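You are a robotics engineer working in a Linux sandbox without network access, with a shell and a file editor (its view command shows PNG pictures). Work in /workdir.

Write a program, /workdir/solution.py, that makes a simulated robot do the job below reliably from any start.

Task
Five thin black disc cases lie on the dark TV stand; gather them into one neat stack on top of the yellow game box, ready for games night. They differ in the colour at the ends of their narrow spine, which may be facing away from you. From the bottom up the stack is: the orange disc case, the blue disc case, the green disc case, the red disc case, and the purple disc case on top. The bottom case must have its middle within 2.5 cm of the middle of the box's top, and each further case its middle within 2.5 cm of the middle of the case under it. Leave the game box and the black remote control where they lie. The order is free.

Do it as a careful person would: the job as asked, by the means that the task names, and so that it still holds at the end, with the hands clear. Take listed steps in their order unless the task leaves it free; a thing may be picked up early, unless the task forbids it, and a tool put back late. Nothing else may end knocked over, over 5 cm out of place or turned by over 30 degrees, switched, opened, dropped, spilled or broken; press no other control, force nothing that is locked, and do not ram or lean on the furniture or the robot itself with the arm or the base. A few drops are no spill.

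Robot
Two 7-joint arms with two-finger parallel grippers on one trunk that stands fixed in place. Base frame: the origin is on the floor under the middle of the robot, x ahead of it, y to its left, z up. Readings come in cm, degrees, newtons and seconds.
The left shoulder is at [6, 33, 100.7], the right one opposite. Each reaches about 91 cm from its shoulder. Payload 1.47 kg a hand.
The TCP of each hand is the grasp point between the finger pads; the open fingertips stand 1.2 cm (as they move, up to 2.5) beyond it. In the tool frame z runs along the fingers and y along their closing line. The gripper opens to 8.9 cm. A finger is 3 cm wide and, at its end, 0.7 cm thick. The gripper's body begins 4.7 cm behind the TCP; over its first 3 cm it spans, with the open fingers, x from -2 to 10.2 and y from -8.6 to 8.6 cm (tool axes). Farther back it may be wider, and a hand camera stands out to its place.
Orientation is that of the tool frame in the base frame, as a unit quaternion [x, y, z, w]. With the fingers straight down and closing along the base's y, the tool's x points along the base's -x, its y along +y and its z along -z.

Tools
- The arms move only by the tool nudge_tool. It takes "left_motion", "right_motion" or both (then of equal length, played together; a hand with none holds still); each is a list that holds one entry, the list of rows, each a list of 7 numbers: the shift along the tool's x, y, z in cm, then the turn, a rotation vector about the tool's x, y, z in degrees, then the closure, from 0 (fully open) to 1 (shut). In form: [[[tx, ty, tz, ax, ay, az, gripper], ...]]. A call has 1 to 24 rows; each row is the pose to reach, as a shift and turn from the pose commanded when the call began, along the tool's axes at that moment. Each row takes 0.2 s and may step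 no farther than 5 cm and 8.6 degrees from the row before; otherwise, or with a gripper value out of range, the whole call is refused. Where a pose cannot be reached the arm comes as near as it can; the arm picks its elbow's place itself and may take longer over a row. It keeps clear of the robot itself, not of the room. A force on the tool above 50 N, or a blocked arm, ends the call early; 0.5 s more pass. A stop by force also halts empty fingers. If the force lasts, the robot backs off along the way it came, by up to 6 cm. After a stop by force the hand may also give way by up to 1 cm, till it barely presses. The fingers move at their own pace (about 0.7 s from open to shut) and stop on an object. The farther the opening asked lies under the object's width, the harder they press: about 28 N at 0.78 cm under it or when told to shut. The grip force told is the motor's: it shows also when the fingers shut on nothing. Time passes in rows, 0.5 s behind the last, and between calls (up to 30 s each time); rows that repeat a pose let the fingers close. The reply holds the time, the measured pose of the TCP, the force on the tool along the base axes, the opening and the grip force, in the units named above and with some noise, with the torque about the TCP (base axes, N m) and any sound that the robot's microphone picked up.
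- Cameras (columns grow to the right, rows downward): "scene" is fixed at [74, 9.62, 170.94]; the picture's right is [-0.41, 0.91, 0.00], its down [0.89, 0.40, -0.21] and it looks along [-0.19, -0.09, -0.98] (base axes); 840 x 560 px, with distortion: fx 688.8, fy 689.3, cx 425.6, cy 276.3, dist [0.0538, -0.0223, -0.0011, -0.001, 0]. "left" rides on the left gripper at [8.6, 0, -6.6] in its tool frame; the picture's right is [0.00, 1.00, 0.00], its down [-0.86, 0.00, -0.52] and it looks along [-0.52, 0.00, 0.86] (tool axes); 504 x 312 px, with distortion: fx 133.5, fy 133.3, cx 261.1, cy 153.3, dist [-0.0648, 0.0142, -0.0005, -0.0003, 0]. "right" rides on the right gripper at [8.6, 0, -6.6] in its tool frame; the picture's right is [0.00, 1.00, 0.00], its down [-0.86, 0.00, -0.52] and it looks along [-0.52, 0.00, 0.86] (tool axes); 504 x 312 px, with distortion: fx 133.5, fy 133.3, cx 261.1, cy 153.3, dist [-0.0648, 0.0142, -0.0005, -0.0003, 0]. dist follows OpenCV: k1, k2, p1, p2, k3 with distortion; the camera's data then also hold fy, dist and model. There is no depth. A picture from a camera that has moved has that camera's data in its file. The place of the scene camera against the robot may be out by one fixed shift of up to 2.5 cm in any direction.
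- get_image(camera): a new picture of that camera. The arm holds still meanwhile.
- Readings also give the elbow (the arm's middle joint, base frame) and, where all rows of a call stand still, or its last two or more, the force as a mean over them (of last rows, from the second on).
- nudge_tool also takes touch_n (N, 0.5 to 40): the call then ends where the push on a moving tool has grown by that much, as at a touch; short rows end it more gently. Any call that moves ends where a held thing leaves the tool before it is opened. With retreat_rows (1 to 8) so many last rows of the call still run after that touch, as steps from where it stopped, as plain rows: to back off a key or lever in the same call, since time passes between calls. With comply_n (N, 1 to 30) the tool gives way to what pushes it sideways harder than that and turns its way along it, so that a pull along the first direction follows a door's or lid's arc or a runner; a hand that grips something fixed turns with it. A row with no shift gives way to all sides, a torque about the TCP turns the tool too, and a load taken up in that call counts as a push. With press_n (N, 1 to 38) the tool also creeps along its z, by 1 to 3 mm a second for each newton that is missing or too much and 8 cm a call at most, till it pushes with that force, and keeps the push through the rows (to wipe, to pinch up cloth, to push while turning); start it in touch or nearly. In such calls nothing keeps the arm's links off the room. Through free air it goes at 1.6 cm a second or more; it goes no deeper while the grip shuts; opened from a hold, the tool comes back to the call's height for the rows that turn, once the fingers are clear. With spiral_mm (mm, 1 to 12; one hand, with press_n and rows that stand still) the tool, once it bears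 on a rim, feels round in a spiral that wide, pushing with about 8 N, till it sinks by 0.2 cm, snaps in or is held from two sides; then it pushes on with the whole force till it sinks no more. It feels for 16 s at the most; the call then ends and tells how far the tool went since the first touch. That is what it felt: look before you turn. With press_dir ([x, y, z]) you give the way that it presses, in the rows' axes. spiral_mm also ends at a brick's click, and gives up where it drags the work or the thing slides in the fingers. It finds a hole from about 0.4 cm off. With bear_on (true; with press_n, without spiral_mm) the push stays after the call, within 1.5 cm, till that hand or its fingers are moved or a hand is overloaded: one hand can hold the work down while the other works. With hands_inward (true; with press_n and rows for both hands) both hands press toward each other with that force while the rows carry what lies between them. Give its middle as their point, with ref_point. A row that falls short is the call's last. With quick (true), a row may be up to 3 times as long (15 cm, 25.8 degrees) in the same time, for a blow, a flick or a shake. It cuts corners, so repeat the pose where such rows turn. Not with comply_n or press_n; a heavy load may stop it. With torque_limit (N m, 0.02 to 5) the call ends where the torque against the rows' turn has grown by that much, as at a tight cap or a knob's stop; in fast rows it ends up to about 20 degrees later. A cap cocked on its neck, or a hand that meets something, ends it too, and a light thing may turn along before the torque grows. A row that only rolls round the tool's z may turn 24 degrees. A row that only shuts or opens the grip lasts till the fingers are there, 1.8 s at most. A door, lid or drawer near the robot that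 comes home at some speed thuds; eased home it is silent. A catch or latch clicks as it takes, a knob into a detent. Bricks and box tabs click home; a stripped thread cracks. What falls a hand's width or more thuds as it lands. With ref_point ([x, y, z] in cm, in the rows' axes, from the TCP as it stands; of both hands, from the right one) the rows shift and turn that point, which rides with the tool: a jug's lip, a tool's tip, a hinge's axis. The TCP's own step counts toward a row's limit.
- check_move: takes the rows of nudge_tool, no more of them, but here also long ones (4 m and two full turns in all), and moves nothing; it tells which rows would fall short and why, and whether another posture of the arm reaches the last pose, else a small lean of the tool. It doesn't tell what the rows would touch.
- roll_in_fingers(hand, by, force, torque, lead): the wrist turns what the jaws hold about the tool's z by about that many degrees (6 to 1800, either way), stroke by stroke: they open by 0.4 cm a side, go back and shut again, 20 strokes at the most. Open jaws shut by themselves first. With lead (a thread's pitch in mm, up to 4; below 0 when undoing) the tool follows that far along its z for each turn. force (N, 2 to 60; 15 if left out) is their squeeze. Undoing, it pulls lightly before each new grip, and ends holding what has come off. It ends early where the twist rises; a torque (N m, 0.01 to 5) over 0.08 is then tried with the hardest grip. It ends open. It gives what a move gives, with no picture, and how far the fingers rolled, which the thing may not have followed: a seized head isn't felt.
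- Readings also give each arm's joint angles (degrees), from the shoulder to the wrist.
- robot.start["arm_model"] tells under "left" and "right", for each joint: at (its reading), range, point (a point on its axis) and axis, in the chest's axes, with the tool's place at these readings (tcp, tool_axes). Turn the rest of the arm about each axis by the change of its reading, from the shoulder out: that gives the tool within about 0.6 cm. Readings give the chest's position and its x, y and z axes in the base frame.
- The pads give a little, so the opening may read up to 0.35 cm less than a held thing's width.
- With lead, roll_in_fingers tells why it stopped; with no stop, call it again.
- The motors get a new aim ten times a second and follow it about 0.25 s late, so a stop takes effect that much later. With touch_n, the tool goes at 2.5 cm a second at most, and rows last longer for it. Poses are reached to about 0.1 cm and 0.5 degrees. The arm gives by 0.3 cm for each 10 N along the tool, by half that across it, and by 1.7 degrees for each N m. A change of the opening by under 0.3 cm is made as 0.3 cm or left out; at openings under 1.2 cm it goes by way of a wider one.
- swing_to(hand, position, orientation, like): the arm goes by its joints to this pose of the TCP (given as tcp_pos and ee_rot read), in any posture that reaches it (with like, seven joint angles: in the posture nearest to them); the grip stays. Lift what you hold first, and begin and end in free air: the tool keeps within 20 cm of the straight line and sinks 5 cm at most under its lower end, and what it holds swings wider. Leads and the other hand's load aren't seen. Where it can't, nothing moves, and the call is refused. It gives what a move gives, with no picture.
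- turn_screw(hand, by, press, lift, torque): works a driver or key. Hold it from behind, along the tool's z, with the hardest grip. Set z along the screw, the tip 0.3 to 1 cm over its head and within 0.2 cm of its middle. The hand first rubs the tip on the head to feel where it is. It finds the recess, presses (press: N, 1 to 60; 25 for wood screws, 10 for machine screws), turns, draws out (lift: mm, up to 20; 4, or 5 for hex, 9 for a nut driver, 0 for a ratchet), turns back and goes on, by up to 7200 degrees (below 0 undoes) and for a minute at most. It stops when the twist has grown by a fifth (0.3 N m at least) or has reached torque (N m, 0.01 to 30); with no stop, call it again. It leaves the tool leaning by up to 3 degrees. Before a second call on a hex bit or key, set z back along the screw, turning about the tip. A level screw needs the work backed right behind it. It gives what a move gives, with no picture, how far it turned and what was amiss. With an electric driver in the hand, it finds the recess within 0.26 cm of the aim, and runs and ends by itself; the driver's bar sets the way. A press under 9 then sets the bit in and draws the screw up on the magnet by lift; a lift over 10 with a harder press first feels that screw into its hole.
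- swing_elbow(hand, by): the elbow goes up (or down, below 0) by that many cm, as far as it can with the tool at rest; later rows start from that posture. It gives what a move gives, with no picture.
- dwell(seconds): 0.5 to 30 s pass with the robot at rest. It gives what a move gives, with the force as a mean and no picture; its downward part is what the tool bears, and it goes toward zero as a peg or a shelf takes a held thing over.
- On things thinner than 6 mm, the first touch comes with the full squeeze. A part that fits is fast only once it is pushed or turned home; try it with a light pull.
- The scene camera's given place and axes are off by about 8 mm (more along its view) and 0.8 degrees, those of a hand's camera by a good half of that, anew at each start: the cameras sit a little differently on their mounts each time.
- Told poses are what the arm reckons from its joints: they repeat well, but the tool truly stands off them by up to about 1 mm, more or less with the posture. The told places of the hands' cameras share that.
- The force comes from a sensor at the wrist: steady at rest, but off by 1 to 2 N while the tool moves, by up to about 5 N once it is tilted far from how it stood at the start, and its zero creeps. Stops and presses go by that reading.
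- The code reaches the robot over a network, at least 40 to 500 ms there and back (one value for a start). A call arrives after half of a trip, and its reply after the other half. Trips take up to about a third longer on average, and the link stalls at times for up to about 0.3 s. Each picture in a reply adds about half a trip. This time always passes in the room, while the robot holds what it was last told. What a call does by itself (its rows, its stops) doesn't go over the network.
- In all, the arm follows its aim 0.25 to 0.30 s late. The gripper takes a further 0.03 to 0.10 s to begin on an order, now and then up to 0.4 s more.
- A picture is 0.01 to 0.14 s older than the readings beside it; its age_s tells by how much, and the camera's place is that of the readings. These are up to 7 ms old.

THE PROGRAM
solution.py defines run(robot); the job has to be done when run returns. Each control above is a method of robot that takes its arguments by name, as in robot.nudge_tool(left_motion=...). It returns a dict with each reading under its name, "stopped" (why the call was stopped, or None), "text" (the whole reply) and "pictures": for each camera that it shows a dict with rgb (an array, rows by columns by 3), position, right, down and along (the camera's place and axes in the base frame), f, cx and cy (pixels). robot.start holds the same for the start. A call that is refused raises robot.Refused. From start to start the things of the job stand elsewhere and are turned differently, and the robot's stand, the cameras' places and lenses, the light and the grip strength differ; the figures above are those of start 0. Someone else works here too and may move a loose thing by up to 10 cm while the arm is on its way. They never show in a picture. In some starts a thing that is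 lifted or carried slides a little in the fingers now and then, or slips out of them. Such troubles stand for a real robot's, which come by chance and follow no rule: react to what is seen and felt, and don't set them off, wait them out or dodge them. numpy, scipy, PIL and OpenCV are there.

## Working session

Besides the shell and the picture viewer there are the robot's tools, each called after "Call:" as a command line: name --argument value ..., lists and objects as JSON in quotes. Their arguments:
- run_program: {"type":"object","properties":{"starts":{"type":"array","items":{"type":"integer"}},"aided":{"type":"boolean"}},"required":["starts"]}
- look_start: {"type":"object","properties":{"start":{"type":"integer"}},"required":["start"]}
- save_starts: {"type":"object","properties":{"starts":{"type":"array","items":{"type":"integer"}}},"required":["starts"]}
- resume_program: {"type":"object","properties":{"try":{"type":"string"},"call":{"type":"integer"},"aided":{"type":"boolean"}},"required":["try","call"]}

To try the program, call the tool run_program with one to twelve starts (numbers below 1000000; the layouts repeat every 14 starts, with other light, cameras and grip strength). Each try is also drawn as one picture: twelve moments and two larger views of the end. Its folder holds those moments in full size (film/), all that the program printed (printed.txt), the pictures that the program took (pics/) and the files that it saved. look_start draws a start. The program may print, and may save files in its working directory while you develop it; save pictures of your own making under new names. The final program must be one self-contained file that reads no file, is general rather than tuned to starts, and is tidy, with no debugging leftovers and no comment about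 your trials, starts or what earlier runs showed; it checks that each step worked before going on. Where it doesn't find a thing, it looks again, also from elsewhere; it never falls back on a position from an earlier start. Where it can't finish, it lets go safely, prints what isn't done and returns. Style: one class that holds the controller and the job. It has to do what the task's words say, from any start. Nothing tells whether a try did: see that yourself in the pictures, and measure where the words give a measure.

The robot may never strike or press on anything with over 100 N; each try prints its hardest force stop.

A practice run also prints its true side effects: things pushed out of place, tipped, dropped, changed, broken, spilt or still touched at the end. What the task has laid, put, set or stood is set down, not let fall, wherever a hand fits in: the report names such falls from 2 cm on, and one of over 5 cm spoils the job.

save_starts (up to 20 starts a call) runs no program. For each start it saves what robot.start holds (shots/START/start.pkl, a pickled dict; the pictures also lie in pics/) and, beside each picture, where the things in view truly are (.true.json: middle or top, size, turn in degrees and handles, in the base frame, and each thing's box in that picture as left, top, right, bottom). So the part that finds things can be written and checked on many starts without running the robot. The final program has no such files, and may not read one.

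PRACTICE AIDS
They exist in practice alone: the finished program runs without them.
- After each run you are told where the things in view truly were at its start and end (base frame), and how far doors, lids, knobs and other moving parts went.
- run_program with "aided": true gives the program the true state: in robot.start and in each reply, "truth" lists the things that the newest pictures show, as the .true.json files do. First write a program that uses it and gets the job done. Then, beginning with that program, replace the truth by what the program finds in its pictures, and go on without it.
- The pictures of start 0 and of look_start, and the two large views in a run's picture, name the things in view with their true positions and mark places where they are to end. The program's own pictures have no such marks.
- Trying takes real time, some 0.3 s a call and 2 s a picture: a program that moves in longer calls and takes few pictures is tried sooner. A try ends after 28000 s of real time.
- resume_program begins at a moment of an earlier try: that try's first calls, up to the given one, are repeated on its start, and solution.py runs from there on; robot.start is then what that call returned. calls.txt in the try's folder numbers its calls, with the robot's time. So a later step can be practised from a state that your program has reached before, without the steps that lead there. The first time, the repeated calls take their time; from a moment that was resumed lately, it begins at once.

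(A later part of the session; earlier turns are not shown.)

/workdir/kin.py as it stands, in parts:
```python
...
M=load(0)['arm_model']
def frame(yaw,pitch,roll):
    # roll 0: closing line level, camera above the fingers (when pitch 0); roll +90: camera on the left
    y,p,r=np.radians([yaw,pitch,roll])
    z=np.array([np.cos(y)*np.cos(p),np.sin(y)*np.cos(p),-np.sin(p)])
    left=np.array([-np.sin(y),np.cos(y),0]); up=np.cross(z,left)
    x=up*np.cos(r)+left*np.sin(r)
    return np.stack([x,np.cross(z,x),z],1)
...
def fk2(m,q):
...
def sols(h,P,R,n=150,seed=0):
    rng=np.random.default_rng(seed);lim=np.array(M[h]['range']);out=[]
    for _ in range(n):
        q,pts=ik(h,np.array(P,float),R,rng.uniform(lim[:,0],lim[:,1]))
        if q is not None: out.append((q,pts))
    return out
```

```bash
cd /workdir; cat > t.py <<'EOF'
from kin import *
np.set_printoptions(precision=0,suppress=True,linewidth=200)
for P,yaw,pitch in (([45,20,80],0,20),([58,38,70.5],0,30),([58,0,70.5],0,30),([58,0,70.5],0,45),([75,10,70.5],-15,30),([58,-18,70.5],-30,30)):
    print(P,yaw,pitch)
    R=frame(yaw,pitch,0)
    S=sols('left',P,R,200)
    S=[s for s in S if s[0][1]>0 and s[0][3]>20]
    def al(s):
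        o=s[1][5]-s[1][6]; return np.degrees(np.arctan2(-o@R[:,1],o@R[:,0]))
    S.sort(key=al)
    last=-999
    for s in S:
        if al(s)-last>15 and abs(al(s))<190: print('  %5.0f'%al(s),s[0],'elb',s[1][3],'wr',s[1][5]);last=al(s)
EOF
python3 t.py
```

```text
[45, 20, 80] 0 20
   -160 [153. 111. -46. 153. 157.  23. -20.] elb [-15.  18.  87.] wr [19. 17. 82.]
   -135 [143. 101. -54. 151. 170.  19. -45.] elb [-14.  13.  92.] wr [20. 15. 83.]
   -102 [ 135.   88.  -61.  151. -173.   18.  -78.] elb [-12.   9.  99.] wr [21. 13. 87.]
    -74 [ 129.   75.  -66.  152. -159.   22. -106.] elb [ -8.   8. 106.] wr [23. 13. 90.]
    -59 [ 125.   66.  -68.  154. -152.   26. -121.] elb [ -6.   8. 111.] wr [23. 13. 92.]
      8 [  10.   11.   23.  163. -145.   67.  172.] elb [ 16.  29. 129.] wr [24. 21. 96.]
     34 [ -51.   39.   69.  166. -158.   83.  145.] elb [ 22.  45. 122.] wr [24. 24. 94.]
     55 [ -64.   61.   67.  168. -173.   89.  125.] elb [ 22.  55. 113.] wr [23. 26. 93.]
     72 [122.  97. -59. 168.   5. -51. 108.] elb [-5.  6. 94.] wr [23. 27. 91.]
     88 [-83.  95.  53. 167. 163.  86.  92.] elb [14. 61. 95.] wr [22. 28. 89.]
    105 [105.  76. -49. 165.  28. -58.  75.] elb [  2.   4. 104.] wr [21. 27. 87.]
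    121 [ 94.  66. -42. 163.  34. -65.  59.] elb [  8.   4. 109.] wr [20. 27. 85.]
    139 [ 74.  56. -28. 161.  38. -76.  41.] elb [ 16.   8. 113.] wr [20. 25. 83.]
    163 [ 40.  50.  -1. 157.  36. -91.  17.] elb [ 26.  17. 116.] wr [19. 22. 82.]
[58, 38, 70.5] 0 30
   -152 [-35.  63.  25. 136.  -8. -71. -28.] elb [ 31.  47. 110.] wr [33. 34. 77.]
   -133 [-50.  72.  40. 136.  -6. -69. -47.] elb [ 27.  53. 106.] wr [34. 32. 78.]
   -115 [-61.  83.  50. 137.  -4. -67. -65.] elb [ 24.  57. 101.] wr [35. 31. 80.]
    -32 [  38.   46.  -39.  136.  172.   54. -148.] elb [ 27.  21. 118.] wr [40. 34. 88.]
     -7 [   1.   35.   -8.  135.  171.   51. -173.] elb [ 27.  33. 122.] wr [40. 37. 89.]
     10 [-27.  37.  17. 134. 171.  48. 170.] elb [ 26.  42. 121.] wr [40. 39. 89.]
     35 [-58.  49.  42. 134. 173.  45. 145.] elb [ 22.  52. 117.] wr [40. 42. 88.]
     80 [ 60. 116. -69. 133.   2. -80. 100.] elb [23. 13. 86.] wr [37. 45. 84.]
    133 [ 34.  76. -43. 133.  -6. -79.  47.] elb [ 32.  20. 104.] wr [34. 44. 78.]
    153 [ 18.  65. -28. 134.  -8. -77.  27.] elb [ 34.  26. 109.] wr [33. 41. 77.]
[58, 0, 70.5] 0 30
   -180 [ 67.  67. -17. 105.  62. -42.  -0.] elb [ 19.   7. 108.] wr [33. -0. 76.]
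   -149 [ 29.  72.  29.  98.  49. -70. -31.] elb [ 30.  17. 105.] wr [33. -4. 77.]
   -129 [ 12.  87.  54.  94.  33. -83. -51.] elb [34. 23. 99.] wr [34. -6. 79.]
    -98 [ 96.  88. -59.  91. 173.  -5. -82.] elb [ 7.  3. 99.] wr [36. -8. 82.]
    -82 [  95.   86.  -61.   91. -173.   -5.  -98.] elb [  8.   3. 100.] wr [37. -8. 84.]
    -61 [  94.   84.  -62.   93. -155.   -4. -119.] elb [  8.   3. 101.] wr [38. -7. 86.]
    -33 [  92.   78.  -61.   97. -132.   -0. -147.] elb [  9.   4. 104.] wr [40. -4. 88.]
     -7 [  85.   65.  -51.  103. -119.   11. -173.] elb [ 13.   5. 110.] wr [40. -1. 89.]
      8 [  70.   53.  -32.  107. -119.   26.  172.] elb [ 18.   9. 115.] wr [40.  1. 89.]
     25 [102. 102. -80. 111. -54. -27. 155.] elb [ 5.  4. 94.] wr [40.  3. 89.]
     47 [  -5.   64.   49.  115. -142.   72.  133.] elb [ 34.  31. 111.] wr [39.  6. 87.]
     71 [ 99.  89. -66. 118. -17. -20. 109.] elb [ 6.  3. 99.] wr [38.  7. 85.]
     94 [ 98.  85. -59. 119.   3. -20.  86.] elb [  7.   3. 100.] wr [36.  8. 82.]
    121 [ 94.  81. -51. 117.  28. -21.  59.] elb [  8.   3. 102.] wr [35.  6. 79.]
    153 [ 86.  75. -39. 111.  53. -26.  27.] elb [ 11.   4. 104.] wr [33.  3. 77.]
    177 [114. 116. -70. 106. 118.  20.   3.] elb [-0.  8. 86.] wr [33.  0. 76.]
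[58, 0, 70.5] 0 45
   -179 [111. 113. -78. 109. 117.  42.  -1.] elb [ 1.  6. 88.] wr [35. -0. 83.]
   -160 [ 96.  80. -55. 104. 105.   9. -20.] elb [  7.   3. 103.] wr [35. -3. 83.]
   -143 [ 40.  59.  13.  99.  72. -43. -37.] elb [ 26.  14. 112.] wr [36. -5. 84.]
   -124 [ 14.  74.  49.  94.  57. -67. -56.] elb [ 33.  22. 105.] wr [38. -6. 85.]
   -108 [  5.  92.  71.  91.  42. -81. -72.] elb [35. 26. 98.] wr [39. -7. 86.]
    -85 [ 77.  67. -40.  87. 160. -11. -95.] elb [ 16.   6. 108.] wr [41. -8. 88.]
    -58 [  77.   67.  -45.   86. -173.  -11. -122.] elb [ 16.   6. 109.] wr [43. -6. 91.]
    -39 [  77.   67.  -49.   88. -155.  -11. -141.] elb [ 16.   6. 109.] wr [45. -5. 92.]
     -7 [  78.   65.  -52.   94. -124.  -10. -173.] elb [ 16.   7. 110.] wr [46. -1. 93.]
      8 [ 91. 106. -92.  98. -68. -50. 172.] elb [11.  5. 93.] wr [46.  1. 93.]
     26 [  68.   54.  -39.  103. -104.    3.  154.] elb [ 19.  10. 115.] wr [45.  3. 93.]
     47 [  18.   46.   21.  108. -115.   37.  133.] elb [ 29.  24. 117.] wr [44.  6. 92.]
     63 [ -13.   67.   58.  112. -129.   64.  117.] elb [ 34.  35. 110.] wr [43.  7. 90.]
     81 [ -25.   94.   75.  115. -146.   82.   99.] elb [35. 41. 97.] wr [41.  7. 89.]
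     96 [ 83.  64. -51. 117. -19. -14.  84.] elb [ 14.   6. 110.] wr [40.  8. 87.]
    111 [ 82.  63. -47. 118.  -4. -14.  69.] elb [ 14.   6. 111.] wr [39.  7. 86.]
    132 [ 81.  62. -42. 117.  17. -14.  48.] elb [ 14.   6. 111.] wr [37.  6. 84.]
    159 [ 78.  61. -35. 113.  43. -15.  21.] elb [ 15.   6. 111.] wr [36.  3. 83.]
    180 [112. 116. -79. 109. 118.  44.   0.] elb [ 1.  7. 87.] wr [35.  0. 83.]
[75, 10, 70.5] -15 30
   -166 [ 14.  70.  10.  91.  10. -42. -14.] elb [ 34.  25. 106.] wr [50. 15. 76.]
   -134 [ -2.  77.  37.  89.  16. -46. -46.] elb [ 36.  31. 103.] wr [50. 11. 78.]
   -118 [ -8.  84.  50.  88.  17. -48. -62.] elb [ 36.  33. 101.] wr [51. 10. 80.]
   -102 [ 73.  99. -70.  86. 163.  30. -78.] elb [19.  7. 94.] wr [52.  9. 81.]
    -78 [ -18.  107.   83.   84.   14.  -54. -102.] elb [34. 37. 91.] wr [53.  8. 84.]
    -55 [  55.   72.  -43.   83.  171.   22. -125.] elb [ 26.  11. 106.] wr [55.  9. 87.]
      7 [  18.   59.    1.   83. -171.   22.  173.] elb [ 32.  24. 111.] wr [58. 15. 89.]
     37 [  -4.   63.   27.   85. -165.   26.  143.] elb [ 34.  33. 110.] wr [58. 19. 88.]
     60 [ -19.   73.   46.   87. -163.   31.  120.] elb [ 35.  39. 106.] wr [58. 21. 86.]
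     76 [ -27.   83.   57.   88. -163.   35.  104.] elb [ 34.  43. 102.] wr [57. 22. 84.]
     92 [ 57.  95. -68.  90. -16. -45.  88.] elb [26. 11. 96.] wr [56. 23. 83.]
    111 [ -40.  113.   80.   91. -168.   43.   69.] elb [30. 46. 89.] wr [55. 23. 80.]
    127 [ 47.  80. -44.  92.  -9. -41.  53.] elb [ 29.  14. 102.] wr [54. 22. 79.]
    153 [ 36.  72. -24.  92.  -1. -41.  27.] elb [ 31.  18. 105.] wr [52. 20. 77.]
    173 [ 26.  70.  -8.  92.   5. -41.   7.] elb [ 33.  21. 106.] wr [51. 17. 76.]
[58, -18, 70.5] -30 30
   -178 [ 60.  71. -10.  88.  30. -37.  -2.] elb [ 21.   8. 105.] wr [36. -6. 76.]
   -148 [ 42.  74.  18.  83.  34. -46. -32.] elb [ 27.  12. 104.] wr [35. -9. 77.]
   -127 [ 30.  81.  40.  80.  31. -52. -53.] elb [ 30.  15. 101.] wr [ 34. -11.  79.]
   -112 [ 97.  97. -66.  78. 155.  12. -69.] elb [ 7.  4. 95.] wr [ 35. -13.  80.]
    -84 [ 91.  87. -57.  75. 168.   8. -96.] elb [10.  4. 99.] wr [ 36. -14.  83.]
    -52 [  83.   78.  -48.   74. -173.    8. -128.] elb [ 13.   4. 103.] wr [ 39. -14.  87.]
     -7 [  68.   65.  -28.   79. -151.   15. -173.] elb [ 19.   7. 109.] wr [ 42. -10.  89.]
     17 [  52.   59.   -7.   83. -146.   23.  163.] elb [ 24.  12. 111.] wr [44. -7. 89.]
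     54 [  15.   68.   39.   89. -151.   41.  126.] elb [ 33.  22. 108.] wr [44. -3. 87.]
     71 [   2.   81.   57.   91. -157.   48.  109.] elb [ 35.  27. 103.] wr [44. -2. 85.]
     86 [  -6.   96.   70.   92. -164.   54.   94.] elb [35. 31. 96.] wr [43. -1. 83.]
    104 [ -11.  115.   83.   93. -173.   58.   76.] elb [33. 33. 88.] wr [42. -0. 81.]
    129 [ 80.  80. -45.  93.   7. -31.  51.] elb [ 15.   5. 102.] wr [40. -1. 79.]
    166 [ 68.  73. -22.  90.  25. -34.  14.] elb [ 19.   7. 105.] wr [37. -4. 76.]
```

```bash
cd /workdir; cat > ctl.txt <<'EOF'
import numpy as np, cv2
from scipy.spatial.transform import Rotation as Rot
np.set_printoptions(precision=2,suppress=True,linewidth=200)
def frame(yaw,pitch,roll):
    y,p,r=np.radians([yaw,pitch,roll])
    z=np.array([np.cos(y)*np.cos(p),np.sin(y)*np.cos(p),-np.sin(p)])
    left=np.array([-np.sin(y),np.cos(y),0]); up=np.cross(z,left)
    x=up*np.cos(r)+left*np.sin(r)
    return np.stack([x,np.cross(z,x),z],1)
class C:
    def __init__(s,robot):
        s.r=robot; s.st=robot.start; s.grip={'left':0,'right':0}
    def pose(s,h):
        return np.array(s.st[h+'_tcp_pos']),Rot.from_quat(s.st[h+'_ee_rot']).as_matrix()
    def show(s,h,tag,P=None,R=None):
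        p,r=s.pose(h)
        e='' if P is None else 'err %.2f %.1f'%(np.linalg.norm(p-P),np.degrees(Rot.from_matrix(r.T@R).magnitude()))
        print('%.1f'%s.st['time_s'],h,tag,p,e,'q',np.round(s.st[h+'_joint angles']),'elb',np.round(s.st[h+'_elbow']),'F',s.st[h+'_force'],'gap',s.st[h+'_finger_gap'],s.st[h+'_grip_force'],s.st['stopped'])
    def swing(s,h,P,R,like=None):
        kw={} if like is None else {'like':list(like)}
        try:
            s.st=s.r.swing_to(hand=h,position=[float(x) for x in P],orientation=Rot.from_matrix(R).as_quat().tolist(),**kw)
        except s.r.Refused as e: print('refused',e)
        s.show(h,'swing',P,R)
    def move(s,h,P,R=None,g=None,step=4,tag='move',**kw):
        if g is not None: s.grip[h]=g
        while True:
            p,r=s.pose(h)
            if R is None: R=r
            d=r.T@(np.array(P)-p); w=np.degrees(Rot.from_matrix(r.T@R).as_rotvec())
            n=max(1,int(np.ceil(max(np.linalg.norm(d)/step,np.linalg.norm(w)/8))))
            rows=[[*(d*k/n),*(w*k/n),s.grip[h]] for k in range(1,min(n,24)+1)]
            s.st=s.r.nudge_tool(**{h+'_motion':[np.array(rows).tolist()]},**kw)
            if n<=24 or s.st['stopped']: break
        s.show(h,tag,P,R)
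    def pic(s,c):
        return s.r.get_image(camera=c)
EOF
cat ctl.txt > solution.py; cat >> solution.py <<'EOF'
def run(robot):
    c=C(robot)
    print(robot.start.get('truth'))
    h='left'
    c.swing(h,[48,15,84],frame(0,10,90),[30,50,0,140,-145,95,-90])
    print(c.st['text']); print(c.st.keys())
    r=c.pic('scene'); print(r['text'],r.keys(),r['pictures'].keys()); c.pic(h)
    for P,y,p in (([48,2,80],0,0),([58,2,80],0,30),([58,20,80],0,30),([58,39,80],0,30),([47,39,76],0,0),([47,39,68.3],0,0),([47,20,68.3],0,0),([47,2,68.3],0,0),([47,2,80],0,0),([70,4,80],0,0),([78,9,80],15,0),([70,9,80],-25,0),([70,9,80],-45,0),([58,2,80],-20,30),([48,2,80],0,0)):
        c.move(h,P,frame(y,p,90))
        print(list(c.st['pictures'].keys()))
    print(c.st['text'])
EOF
```

```text
(no output)
```

Call:
run_program --starts '[0]' --aided true

```text
start 0: the program ran to its end; ended at 25 s after 18 calls; force stops 0; side effects: none; picture: runs/002_start0/film.png
truly, at the start (base frame, cm): disc case middle [63.0, 1.7, 68.3], turned 90.0 degrees; board game box middle [84.0, 3.5, 70.1], turned 117.0 degrees; disc case middle [63.0, 20.7, 68.3], turned 90.0 degrees; disc case middle [63.0, -17.3, 68.3], turned 90.0 degrees; disc case middle [63.0, -35.3, 68.3], turned -90.0 degrees; disc case middle [63.0, 38.7, 68.3], turned 90.0 degrees; remote control middle [87.0, -25.0, 68.5], turned -90.0 degrees
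truly, at the end (base frame, cm): disc case middle [63.0, 1.7, 68.3], turned 90.0 degrees; board game box middle [84.0, 3.5, 70.1], turned 117.0 degrees; disc case middle [63.0, 20.7, 68.3], turned 90.0 degrees; disc case middle [63.0, -17.3, 68.3], turned 90.0 degrees; disc case middle [63.0, -35.3, 68.3], turned -90.0 degrees; disc case middle [63.0, 38.7, 68.3], turned 90.0 degrees; remote control middle [87.0, -25.0, 68.5], turned -90.0 degrees
truly, parts that move: backup battery power button slides from 0 (shut) to 3 (open) mm: -0 at the start, -0 to -0 on the way, -0 at the end; backup battery test button slides from 0 (shut) to 3 (open) mm: -0 at the start, -0 to -0 on the way, -0 at the end
.0 None
[]
12.4 left move [56.46 38.95 79.39] err 10.05 26.1 q [ -98.   77.   69.  142. -175.   40. -174.] elb [  7.  62. 106.] F [-0.7, 1.0, -0.8] gap 8.88 0.0 None
[]
13.3 left move [56.45 38.95 79.41] err 14.59 26.1 q [ -98.   78.   69.  142. -175.   40. -176.] elb [  7.  62. 105.] F [-0.8, 1.0, -0.7] gap 8.88 0.1 None
[]
14.3 left move [56.35 38.7  79.42] err 23.68 26.1 q [ -98.   78.   69.  143. -175.   40. -175.] elb [  7.  62. 105.] F [-0.6, 1.0, -0.6] gap 8.88 0.1 None
[]
15.3 left move [56.26 38.33 79.44] err 39.11 26.1 q [ -98.   78.   69.  143. -175.   41. -175.] elb [  7.  62. 105.] F [-0.8, 0.7, -0.7] gap 8.88 0.0 None
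[]
16.2 left move [56.19 37.77 79.49] err 36.94 25.6 q [ -98.   78.   69.  144. -176.   42. -175.] elb [  7.  62. 105.] F [-0.8, 0.8, -0.6] gap 8.88 0.0 None
[]
17.2 left move [56.56 37.01 79.59] err 35.64 25.6 q [ -96.   79.   69.  144. -175.   44. -176.] elb [  8.  63. 105.] F [-1.0, 0.8, -0.5] gap 8.88 0.0 None
[]
18.3 left move [57.25 36.19 79.79] err 34.20 28.8 q [ -94.   80.   69.  144. -175.   46. -175.] elb [  9.  62. 104.] F [-1.4, 1.1, -1.0] gap 8.88 0.1 None
[]
19.2 left move [57.46 35.8  79.87] err 29.59 35.0 q [ -94.   80.   69.  143. -176.   46. -175.] elb [  9.  62. 104.] F [-1.0, 1.0, -0.6] gap 8.88 0.1 None
[]
20.2 left move [57.77 35.4  80.04] err 29.10 50.6 q [ -93.   80.   70.  143. -175.   46. -175.] elb [  9.  62. 104.] F [-0.8, 1.3, -0.8] gap 8.88 0.1 None
[]
23.5 left move [57.93  2.07 80.1 ] err 0.14 0.2 q [ -31.   57.   64.  127. -153.   51. -153.] elb [ 31.  42. 115.] F [-0.3, 0.2, -0.5] gap 8.88 0.0 None
[]
25.3 left move [47.99  1.97 80.04] err 0.05 0.2 q [   2.   61.   51.  138. -153.  117. -124.] elb [ 33.  28. 112.] F [-1.4, 1.4, -0.8] gap 8.88 0.1 None
[]
time_s: 25.3
left_tcp_pos: [47.99, 1.97, 80.04]
left_ee_rot: [0.501, 0.5, 0.499, 0.499]
left_force: [-1.4, 1.4, -0.8]
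left_torque: [-0.01, -0.08, -0.17]
left_finger_gap: 8.88
left_grip_force: 0.1
left_joint angles: [1.9, 60.6, 50.7, 138.4, -153.1, 117.4, -124.3]
left_elbow: [33.01, 28.01, 112.19]
right_tcp_pos: [52.34, -22.22, 89.48]
right_ee_rot: [0.001, 1.0, 0.0, 0.0]
right_force: [-0.2, -0.2, -0.1]
right_torque: [0.03, -0.04, -0.01]
right_finger_gap: 8.88
right_grip_force: 0.1
right_joint angles: [117.3, -42.4, -92.0, 119.0, -46.8, 67.8, -133.4]
right_elbow: [19.79, -48.31, 122.19]
left joints allow a turn about the tool's z of: [70.0, -310.0]
chest position: [0.01, -0.0, 100.7]
chest axes: [[1.0, 0.0, 0.0], [0.0, 1.0, 0.0], [0.0, 0.0, 1.0]]
```

```bash
cd /workdir; ls -R runs/002_start0 | head -40; cut -c1-260 runs/002_start0/printed.txt | sed -n '2,75p' | grep -v '^\[\]' | grep -v '^right_\|^chest'; cat runs/002_start0/calls.txt | cut -c1-200| head -8
```

```text
runs/002_start0:
calls.txt
film
film.png
pics
printed.txt
solution.py

runs/002_start0/film:
00_0s.png
01_4s.png
02_4s.png
03_9s.png
04_9s.png
05_14s.png
06_14s.png
07_20s.png
08_20s.png
09_25s.png
10_25s.png
11_25s.png

runs/002_start0/pics:
000_left.json
000_left.png
000_right.json
000_right.png
000_scene.json
000_scene.png
002_scene.json
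002_scene.png
003_left.json
003_left.png
3.5 left swing [47.97 14.97 84.03] err 0.05 0.2 q [   5.   16.   35.  158. -139.   78. -103.] elb [ 18.  29. 128.] F [-0.9, 1.6, -0.9] gap 8.88 0.1 None
time_s: 3.5
left_tcp_pos: [47.97, 14.97, 84.03]
left_ee_rot: [0.542, 0.543, 0.455, 0.453]
left_force: [-0.9, 1.6, -0.9]
left_torque: [-0.05, -0.12, -0.21]
left_finger_gap: 8.88
left_grip_force: 0.1
left_joint angles: [4.7, 15.7, 35.1, 157.5, -139.2, 78.1, -103.4]
left_elbow: [17.8, 29.0, 127.81]
dict_keys(['stopped', 'text', 'time_s', 'left_tcp_pos', 'left_ee_rot', 'left_force', 'left_torque', 'left_finger_gap', 'left_grip_force', 'left_joint angles', 'left_elbow', 'right_tcp_pos', 'right_ee_rot', 'right_force', 'right_torque', 'right_finger_gap', 'ri
taken dict_keys(['stopped', 'text', 'taken', 'truth', 'pictures']) dict_keys(['scene'])
5.8 left move [47.98  2.03 79.95] err 0.06 0.2 q [  24.   46.   34.  136. -134.  105. -109.] elb [ 27.  21. 118.] F [-1.5, 1.5, -1.2] gap 8.88 0.1 None
7.3 left move [57.96  1.86 80.03] err 0.15 0.3 q [   4.   36.   38.  122. -126.   54. -132.] elb [ 26.  28. 122.] F [-0.8, 0.8, -1.8] gap 8.88 0.0 None
9.1 left move [58.05 20.14 80.04] err 0.15 0.3 q [ -15.   22.   32.  137. -152.   42. -114.] elb [ 22.  34. 126.] F [-0.4, 0.8, -0.6] gap 8.88 0.1 None
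11.1 left move [57.98 38.93 80.  ] err 0.07 0.4 q [ -81.   46.   64.  138. -175.   33. -140.] elb [ 14.  54. 120.] F [-1.0, 1.8, -0.7] gap 8.88 0.0 None
12.4 left move [56.46 38.95 79.39] err 10.05 26.1 q [ -98.   77.   69.  142. -175.   40. -174.] elb [  7.  62. 106.] F [-0.7, 1.0, -0.8] gap 8.88 0.0 None
13.3 left move [56.45 38.95 79.41] err 14.59 26.1 q [ -98.   78.   69.  142. -175.   40. -176.] elb [  7.  62. 105.] F [-0.8, 1.0, -0.7] gap 8.88 0.1 None
14.3 left move [56.35 38.7  79.42] err 23.68 26.1 q [ -98.   78.   69.  143. -175.   40. -175.] elb [  7.  62. 105.] F [-0.6, 1.0, -0.6] gap 8.88 0.1 None
15.3 left move [56.26 38.33 79.44] err 39.11 26.1 q [ -98.   78.   69.  143. -175.   41. -175.] elb [  7.  62. 105.] F [-0.8, 0.7, -0.7] gap 8.88 0.0 None
16.2 left move [56.19 37.77 79.49] err 36.94 25.6 q [ -98.   78.   69.  144. -176.   42. -175.] elb [  7.  62. 105.] F [-0.8, 0.8, -0.6] gap 8.88 0.0 None
17.2 left move [56.56 37.01 79.59] err 35.64 25.6 q [ -96.   79.   69.  144. -175.   44. -176.] elb [  8.  63. 105.] F [-1.0, 0.8, -0.5] gap 8.88 0.0 None
18.3 left move [57.25 36.19 79.79] err 34.20 28.8 q [ -94.   80.   69.  144. -175.   46. -175.] elb [  9.  62. 104.] F [-1.4, 1.1, -1.0] gap 8.88 0.1 None
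19.2 left move [57.46 35.8  79.87] err 29.59 35.0 q [ -94.   80.   69.  143. -176.   46. -175.] elb [  9.  62. 104.] F [-1.0, 1.0, -0.6] gap 8.88 0.1 None
20.2 left move [57.77 35.4  80.04] err 29.10 50.6 q [ -93.   80.   70.  143. -175.   46. -175.] elb [  9.  62. 104.] F [-0.8, 1.3, -0.8] gap 8.88 0.1 None
23.5 left move [57.93  2.07 80.1 ] err 0.14 0.2 q [ -31.   57.   64.  127. -153.   51. -153.] elb [ 31.  42. 115.] F [-0.3, 0.2, -0.5] gap 8.88 0.0 None
25.3 left move [47.99  1.97 80.04] err 0.05 0.2 q [   2.   61.   51.  138. -153.  117. -124.] elb [ 33.  28. 112.] F [-1.4, 1.4, -0.8] gap 8.88 0.1 None
time_s: 25.3
left_tcp_pos: [47.99, 1.97, 80.04]
left_ee_rot: [0.501, 0.5, 0.499, 0.499]
left_force: [-1.4, 1.4, -0.8]
left_torque: [-0.01, -0.08, -0.17]
left_finger_gap: 8.88
left_grip_force: 0.1
left_joint angles: [1.9, 60.6, 50.7, 138.4, -153.1, 117.4, -124.3]
left_elbow: [33.01, 28.01, 112.19]
left joints allow a turn about the tool's z of: [70.0, -310.0]
1 3.5 s swing_to
2 3.8 s get_image
3 4.1 s get_image
4 5.8 s nudge_tool
5 7.3 s nudge_tool
6 9.1 s nudge_tool
7 11.1 s nudge_tool
8 12.4 s nudge_tool
```

View /workdir/runs/002_start0/film.png

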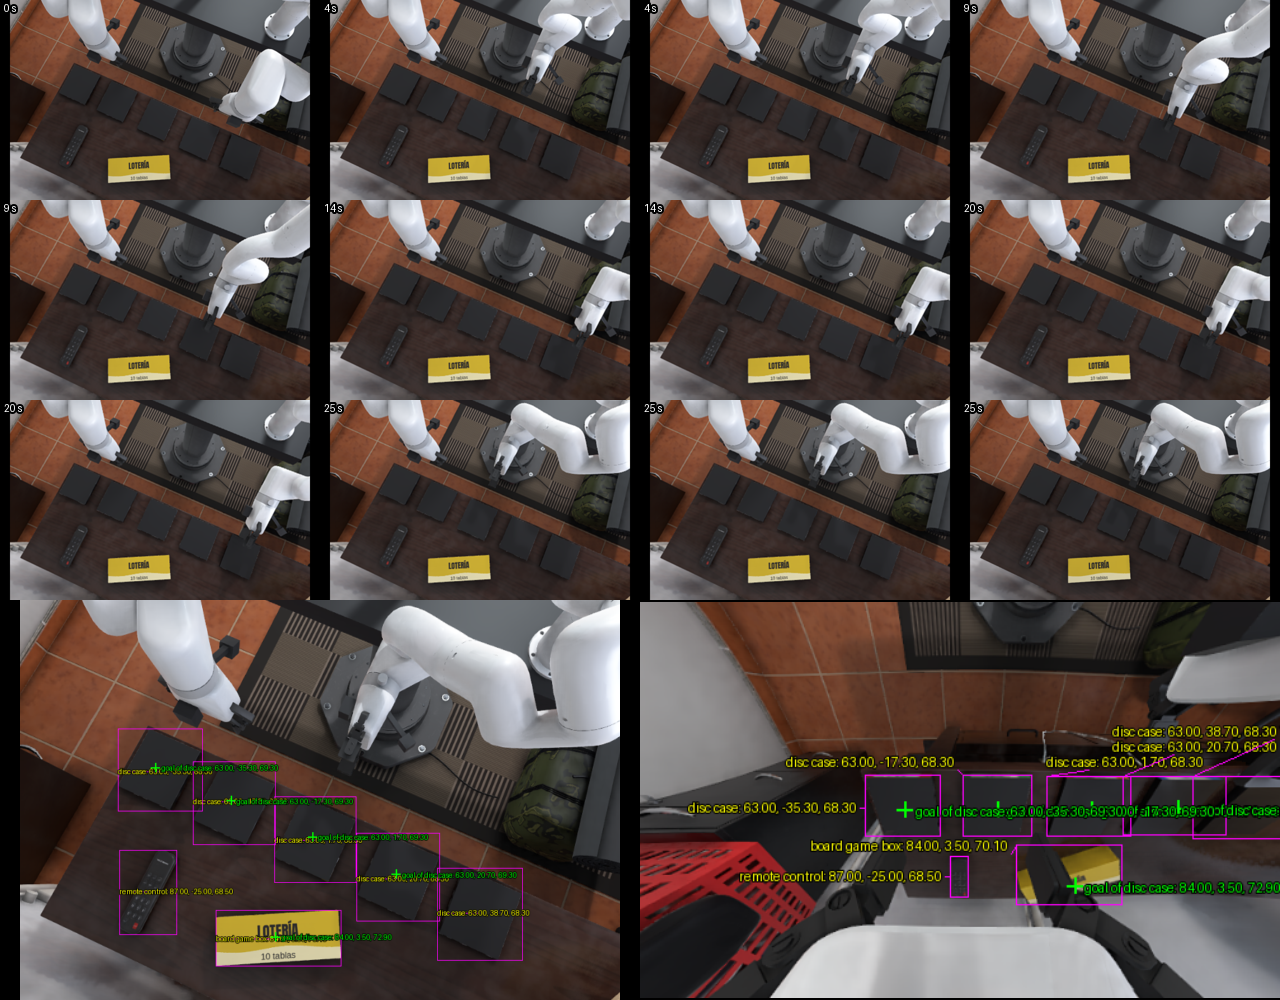

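```bash
cd /workdir; cat > t.py <<'EOF'
from kin import *
np.set_printoptions(precision=0,suppress=True,linewidth=200)
def follow(h,q,P,R,wt=np.ones(7)):
    m=M[h];p0,r0,_,_=fk2(m,q);w=Rot.from_matrix(R@r0.T).as_rotvec();q=np.array(q,float)
    for t in np.linspace(0,1,30)[1:]:
        Pt=p0+t*(P-p0);Rt=Rot.from_rotvec(w*t).as_matrix()@r0
        for _ in range(3):
            p,r,pts,axs=fk2(m,q)
            e=np.r_[Pt-p,20*Rot.from_matrix(Rt@r.T).as_rotvec()]
            J=np.vstack([np.cross(axs,p-pts).T,20*axs.T])*wt
            q=q+wt*np.degrees(J.T@np.linalg.solve(J@J.T+.1*np.eye(6),e))
    return q
seq=[([5,16,35,158,-139,78,-103],None),([24,46,34,136,-134,105,-109],([48,2,80],0,0)),([4,36,38,122,-126,54,-132],([58,2,80],0,30)),([-15,22,32,137,-152,42,-114],([58,20,80],0,30)),([-81,46,64,138,-175,33,-140],([58,39,80],0,30)),([-31,57,64,127,-153,51,-153],None),([2,61,51,138,-153,117,-124],([48,2,80],0,0))]
for a,b in zip(seq,seq[1:]):
    if b[1] is None: continue
    print(follow('left',a[0],np.array(b[1][0]),frame(b[1][1],b[1][2],90)),b[0])
EOF
python3 t.py
```

```text
[  24.   46.   34.  136. -135.  105. -109.] [24, 46, 34, 136, -134, 105, -109]
[   3.   36.   38.  122. -126.   55. -132.] [4, 36, 38, 122, -126, 54, -132]
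[ -15.   23.   32.  137. -151.   42. -115.] [-15, 22, 32, 137, -152, 42, -114]
[ -35.   20.   25.  138. -190.   35.  -95.] [-81, 46, 64, 138, -175, 33, -140]
[  -4.   68.   54.  139. -163.  121. -132.] [2, 61, 51, 138, -153, 117, -124]
```

```bash
cd /workdir; cat >> ctl.txt <<'EOF'
    def fk(s,h,q):
        m=s.r.start['arm_model'][h]; B=len(q)
        R=np.tile(np.eye(3),(B,1,1)); t=np.tile(np.array(s.r.start['chest position'],float),(B,1)); pts=[];axs=[]
        for j,(a,p,ax) in enumerate(zip(m['at'],np.array(m['point']),np.array(m['axis']))):
            pts.append(R@p+t);axs.append(R@ax)
            r=Rot.from_rotvec(np.radians(q[:,j]-a)[:,None]*ax/np.linalg.norm(ax)).as_matrix()
            t=t+np.einsum('bij,bj->bi',R,p-r@p);R=R@r
        return R@np.array(m['tcp'])+t,R@np.array(m['tool_axes']).T,np.stack(pts,1),np.stack(axs,1)
    def step(s,h,q,P,R,damp=.1):
        p,r,pts,axs=s.fk(h,q)
        e=np.c_[P-p,20*Rot.from_matrix(R@r.transpose(0,2,1)).as_rotvec()]
        J=np.concatenate([np.cross(axs,p[:,None]-pts),20*axs],2)
        d=np.degrees(J@np.linalg.solve(J.transpose(0,2,1)@J+damp*np.eye(6),e[...,None]))[...,0]
        d*=np.minimum(1,20/(np.abs(d).max(1,keepdims=True)+1e-9))
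        return q+d,np.linalg.norm(e,axis=1),pts
    def plan(s,h,way,fam,n=150):
        lim=np.array(s.r.start['arm_model'][h]['range']);rng=np.random.default_rng(0)
        lo,hi=np.array({'N':([-60,10,-70,70,-60,-20,-60],[90,80,70,150,60,60,60]),'F':([-20,20,-50,70,-170,30,-170],[90,80,60,150,-100,120,170])}[fam],float)
        q=rng.uniform(lo,hi,(n,7))
        for _ in range(30):
            q,e,pts=s.step(h,q,*way[0],damp=2); q=np.clip(q,lim[:,0],lim[:,1])
        q=q[e<.1];q0=q.copy(); sc=np.full(len(q),40.)
        for (P0,R0),(P1,R1) in zip(way,way[1:]):
            P0=np.array(P0,float);P1=np.array(P1,float);w=Rot.from_matrix(R1@R0.T).as_rotvec()
            k=int(max(np.linalg.norm(P1-P0)/2.5,np.degrees(np.linalg.norm(w))/5))+1
            for t in np.arange(1,k+1)/k:
                for _ in range(3): q,e,pts=s.step(h,q,P0+t*(P1-P0),Rot.from_rotvec(w*t).as_matrix()@R0)
                m=np.minimum(q-lim[:,0],lim[:,1]-q).min(1)
                wr=(pts[:,5,2]-(P0+t*(P1-P0))[2]-2)*8
                el=(pts[:,3,2]-95)*3
                ins=(np.abs(pts[:,3,1])-4)*3
                sc=np.minimum.reduce([sc,m,wr,el,ins,40-100*e])
        i=np.argmax(sc); print('plan',fam,len(q),'score %.1f'%sc[i],np.round(q0[i]),np.round(q[i]))
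        return q0[i]
EOF
cat ctl.txt > solution.py; cat >> solution.py <<'EOF'
def tr(c,tag):
    r=c.pic('scene')
    print(tag,[(t['centre'],t['yaw'],t['tilt']) for t in r['truth'] if 'remote' not in t['name']][:3])
    return r['truth']
def run(robot):
    c=C(robot); T=robot.start['truth']
    cs=[t for t in T if t['name']=='disc case']; box=[t for t in T if 'box' in t['name']][0]
    x,y,z=cs[0]['centre']; edge=x-8
    h='left'
    Rn=frame(-25,65,0)
    way=[([45,y+10,88],Rn),([x-3,y,80],Rn),([x-3,y,70],Rn),([x-8,y,70],Rn),([x-8,y,86],Rn)]
    c.swing(h,*way[0],c.plan(h,way,'N'))
    c.pic(h)
    c.move(h,*way[1],g=0.3); c.pic(h); tr(c,'hover')
    c.move(h,[x-3,y,73]); c.move(h,[x-3,y,69],touch_n=4,step=0.25,tag='touch'); print(c.st['text'].split('right_')[0]); c.pic(h)
    p,r=c.pose(h); tr(c,'touched')
    c.move(h,p+[-5,0,-0.1],step=1,tag='drag'); tr(c,'dragged');c.pic(h)
    p,r=c.pose(h)
    c.move(h,p+[0,0,16]); tr(c,'lifted');c.pic(h)
    Rf=frame(0,0,90); Rp=frame(0,25,90)
    way=[([45,y,88],Rp),([edge-7,y,72],Rp),([edge-3,y,68.3],Rf),([edge-3,y,76],Rf),([box['centre'][0]-9,box['centre'][1],76],Rf)]
    c.swing(h,*way[0],c.plan(h,way,'F')); c.pic(h); tr(c,'swung')
    c.move(h,*way[1],g=0.5); c.pic(h)
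    for xx in (7,6,5,4.5):
        c.move(h,[edge-xx,y,68.3],Rf,step=1); 
    c.pic(h)
    c.move(h,[edge-3,y,68.3],Rf,step=.5,touch_n=3);c.pic(h)
    p,r=c.pose(h)
    c.move(h,p,g=1); c.pic(h); tr(c,'pinched')
    c.move(h,p+[0,0,8],step=2); c.pic(h); tr(c,'lifted')
    c.move(h,*way[4],step=2); c.pic(h); tr(c,'carried')
    c.move(h,np.array(way[4][0])-[0,0,3.5],step=.25,touch_n=3); c.pic(h); tr(c,'lowered')
    c.pic('right')
EOF
```

```text
(no output)
```

Call:
run_program --starts '[11]' --aided true

```text
start 11: the program crashed; ended at 13 s after 9 calls; force stops 0; side effects: disc case is still touched; picture: runs/003_start11/film.png
truly, at the start (base frame, cm): disc case middle [58.0, -3.3, 68.3], turned 90.0 degrees; board game box middle [74.3, -0.3, 70.1], turned -93.0 degrees; disc case middle [58.0, 15.7, 68.3], turned 90.0 degrees; disc case middle [58.0, -22.3, 68.3], turned 90.0 degrees; disc case middle [58.0, -40.3, 68.3], turned -90.0 degrees; disc case middle [58.0, 33.7, 68.3], turned 90.0 degrees; remote control middle [82.0, -30.0, 68.5], turned -90.0 degrees
truly, at the end (base frame, cm): disc case middle [58.0, -3.3, 68.3], turned 35.0 degrees; board game box middle [74.3, -0.3, 70.1], turned -93.0 degrees; disc case middle [58.0, 15.7, 68.3], turned 90.0 degrees; disc case middle [58.0, -22.3, 68.3], turned 90.0 degrees; disc case middle [58.0, -40.3, 68.3], turned -90.0 degrees; disc case middle [58.0, 33.7, 68.3], turned 90.0 degrees; remote control middle [82.0, -30.0, 68.5], turned -90.0 degrees; tablet cable middle [54.6, 13.2, 33.3]
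plan N 147 score 39.9 [-59.  44.  96. 140. -79.  46.  65.] [-27.  46.  76. 120. -81.  48.  68.]
5.3 left swing [44.99  6.65 88.01] err 0.05 0.2 q [-59.  42.  96. 140. -78.  44.  64.] elb [ 20.  47. 123.] F [0.4, -0.4, 0.0] gap 8.88 0.1 None
7.5 left move [55.03 -3.21 79.96] err 0.10 0.4 q [-20.  55.  66. 111. -88.  46.  67.] elb [ 31.  37. 116.] F [0.1, -0.4, 0.6] gap 6.22 0.1 None
hover [([58.0, -3.3, 68.3], 90.0, 90), ([74.3, -0.3, 70.1], -93.0, 0), ([58.0, 15.7, 68.3], 90.0, 90)]
9.8 left move [54.95 -3.33 73.02] err 0.06 0.2 q [-15.  62.  58. 108. -98.  43.  73.] elb [ 33.  36. 112.] F [0.4, -0.3, -0.1] gap 6.22 0.1 None
12.3 left touch [54.99 -3.28 71.5 ] err 2.50 0.1 q [ -14.   63.   57.  107. -100.   42.   74.] elb [ 34.  35. 111.] F [0.3, -0.7, 0.7] gap 6.22 0.1 stopped in row 8 (left hand): the force on the tool changed by as much as was asked; the commanded pose now lies on the row's line, as far along as the tool got
time_s: 12.3
left_tcp_pos: [54.99, -3.28, 71.5]
left_ee_rot: [0.953, -0.209, 0.213, 0.045]
left_force: [0.3, -0.7, 0.7]
left_torque: [0.03, 0.04, 0.03]
left_finger_gap: 6.22
left_grip_force: 0.1
left_joint angles: [-13.9, 63.2, 56.7, 107.1, -99.8, 41.8, 74.4]
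left_elbow: [33.7, 35.3, 111.4]

Traceback (most recent call last):
  File "solution.py", line 87, in run
    p,r=c.pose(h); tr(c,'touched')
                   ~~^^^^^^^^^^^^^
  File "solution.py", line 74, in tr
    print(tag,[(t['centre'],t['yaw'],t['tilt']) for t in r['truth'] if 'remote' not in t['name']][:3])
                            ~^^^^^^^
KeyError: 'yaw'
```

View /workdir/runs/003_start11/film.png

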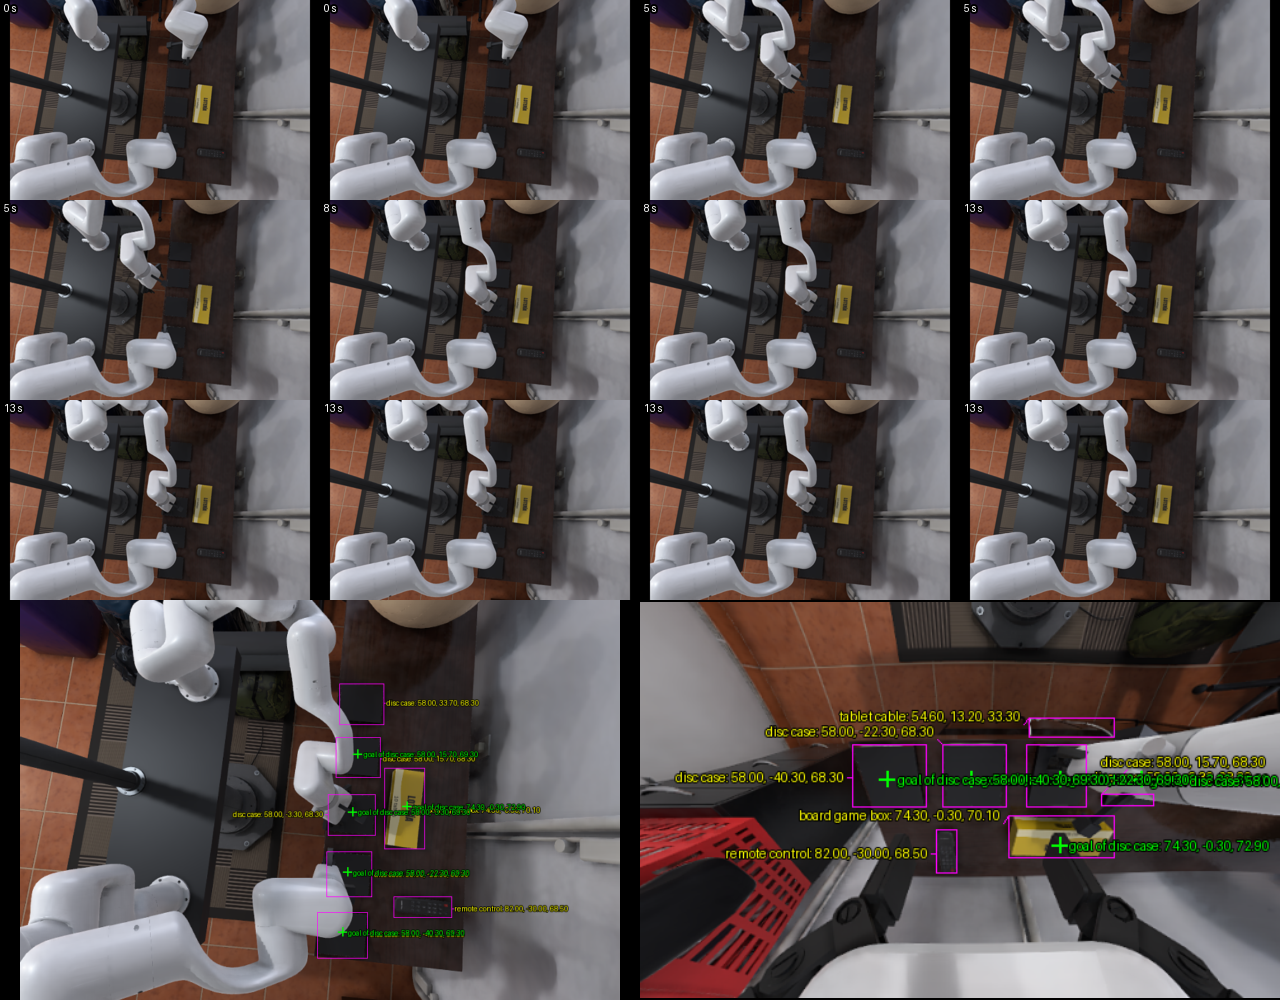

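```bash
cd /workdir; ls runs/003_start11/pics; cat runs/003_start11/pics/009*true* 2>/dev/null | head -c 600; python3 - <<'EOF'
s=open('solution.py').read()
s=s.replace("[(t['centre'],t['yaw'],t['tilt']) for t in r['truth'] if 'remote' not in t['name']][:3]","[{k:v for k,v in t.items() if k not in('box','name','size')} for t in r['truth'] if 'remote' not in t['name']][:2]")
s=s.replace("c.move(h,p+[-5,0,-0.1],step=1,tag='drag')","c.move(h,p+[0,0,-0.15],tag='press');c.st=robot.dwell(seconds=.5);c.show(h,'dw');c.move(h,p+[-5,0,-0.15],step=1,tag='drag')")
open('solution.py','w').write(s)
EOF
```

```text
000_left.json
000_left.png
000_right.json
000_right.png
000_scene.json
000_scene.png
003_left.json
003_left.png
005_left.json
005_left.png
006_scene.json
006_scene.png
009_left.json
009_left.png
010_scene.json
010_scene.png
```

Call:
run_program --starts '[11]' --aided true

```text
start 11: the program ran to its end; ended at 48 s after 42 calls; force stops 0; side effects: none; picture: runs/004_start11/film.png
truly, at the start (base frame, cm): disc case middle [58.0, -3.3, 68.3], turned 90.0 degrees; board game box middle [74.3, -0.3, 70.1], turned -93.0 degrees; disc case middle [58.0, 15.7, 68.3], turned 90.0 degrees; disc case middle [58.0, -22.3, 68.3], turned 90.0 degrees; disc case middle [58.0, -40.3, 68.3], turned -90.0 degrees; disc case middle [58.0, 33.7, 68.3], turned 90.0 degrees; remote control middle [82.0, -30.0, 68.5], turned -90.0 degrees
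truly, at the end (base frame, cm): disc case middle [53.1, -3.2, 68.3], turned 0.0 degrees; board game box middle [74.3, -0.3, 70.1], turned -93.0 degrees; disc case middle [58.0, 15.7, 68.3], turned 90.0 degrees; disc case middle [58.0, -22.3, 68.3], turned 90.0 degrees; disc case middle [58.0, -40.3, 68.3], turned -90.0 degrees; disc case middle [58.0, 33.7, 68.3], turned 90.0 degrees; remote control middle [82.0, -30.0, 68.5], turned -90.0 degrees
truly, parts that move: router front aerial turns from 0 (shut) to 75 (open) degrees: 0 at the start, 0 to 0 on the way, 0 at the end
z': [67.6, 69.0]}, {'centre': [74.3, -0.3, 70.1], 'yaw': -93.0, 'tilt': 0, 'foot_top_z': [67.6, 72.6]}]
28.6 left move [42.98 -3.43 71.98] err 0.13 0.0 q [  24.   48.   39.  129. -123.   82. -115.] elb [ 27.  20. 117.] F [0.4, -0.8, 0.1] gap 4.48 0.1 None
30.2 left move [43.02 -3.29 70.59] err 2.29 15.5 q [  31.   55.   34.  126. -127.   94. -110.] elb [ 27.  17. 114.] F [0.5, -0.4, -0.1] gap 4.48 0.0 None
31.3 left move [43.01 -3.28 70.57] err 2.48 15.5 q [  31.   55.   34.  126. -127.   94. -110.] elb [ 27.  17. 114.] F [0.5, -0.3, 0.0] gap 4.48 0.0 None
32.3 left move [43.01 -3.28 70.57] err 3.02 15.5 q [  31.   55.   34.  126. -127.   94. -110.] elb [ 27.  17. 114.] F [0.5, -0.2, 0.0] gap 4.48 0.0 None
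33.3 left move [43.01 -3.28 70.57] err 3.37 15.5 q [  31.   55.   34.  126. -127.   94. -110.] elb [ 27.  17. 114.] F [0.4, -0.2, 0.0] gap 4.48 0.0 None
34.8 left move [43.01 -3.28 70.57] err 4.59 15.5 q [  31.   55.   34.  126. -127.   94. -110.] elb [ 27.  17. 114.] F [0.5, -0.2, 0.1] gap 4.48 0.0 None
36.6 left move [43.01 -3.28 70.57] err 0.00 0.0 q [  31.   55.   34.  126. -127.   94. -110.] elb [ 27.  17. 114.] F [0.4, -0.3, 0.0] gap 0.0 18.0 None
pinched [{'centre': [53.1, -3.2, 68.3], 'yaw': 0.0, 'tilt': 90, 'foot_top_z': [67.6, 69.0]}, {'centre': [74.3, -0.3, 70.1], 'yaw': -93.0, 'tilt': 0, 'foot_top_z': [67.6, 72.6]}]
39.1 left move [43.02 -3.29 78.61] err 0.04 0.1 q [  26.   41.   40.  133. -121.   89. -115.] elb [ 24.  20. 120.] F [0.8, -0.3, 0.0] gap 0.0 18.3 None
lifted [{'centre': [53.1, -3.2, 68.3], 'yaw': 0.0, 'tilt': 90, 'foot_top_z': [67.6, 69.0]}, {'centre': [74.3, -0.3, 70.1], 'yaw': -93.0, 'tilt': 0, 'foot_top_z': [67.6, 72.6]}]
43.3 left move [65.23 -0.36 75.97] err 0.10 0.2 q [  23.   59.   21.  104. -147.   84. -115.] elb [ 31.  20. 112.] F [0.6, -0.7, 0.1] gap 0.0 17.8 None
carried [{'centre': [53.1, -3.2, 68.3], 'yaw': 0.0, 'tilt': 90, 'foot_top_z': [67.6, 69.0]}, {'centre': [74.3, -0.3, 70.1], 'yaw': -93.0, 'tilt': 0, 'foot_top_z': [67.6, 72.6]}]
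47.0 left move [65.41 -0.26 74.11] err 1.61 0.2 q [  23.   62.   20.  102. -148.   85. -114.] elb [ 31.  20. 110.] F [0.6, -0.2, 0.5] gap 0.0 18.5 stopped in row 10 (left hand): the force on the tool changed by as much as was asked; the commanded pose now lies on the row's line, as far along as the tool got
lowered [{'centre': [53.1, -3.2, 68.3], 'yaw': -16.0, 'tilt': 90, 'foot_top_z': [67.6, 69.0]}, {'centre': [74.3, -0.3, 70.1], 'yaw': -93.0, 'tilt': 0, 'foot_top_z': [67.6, 72.6]}]
```

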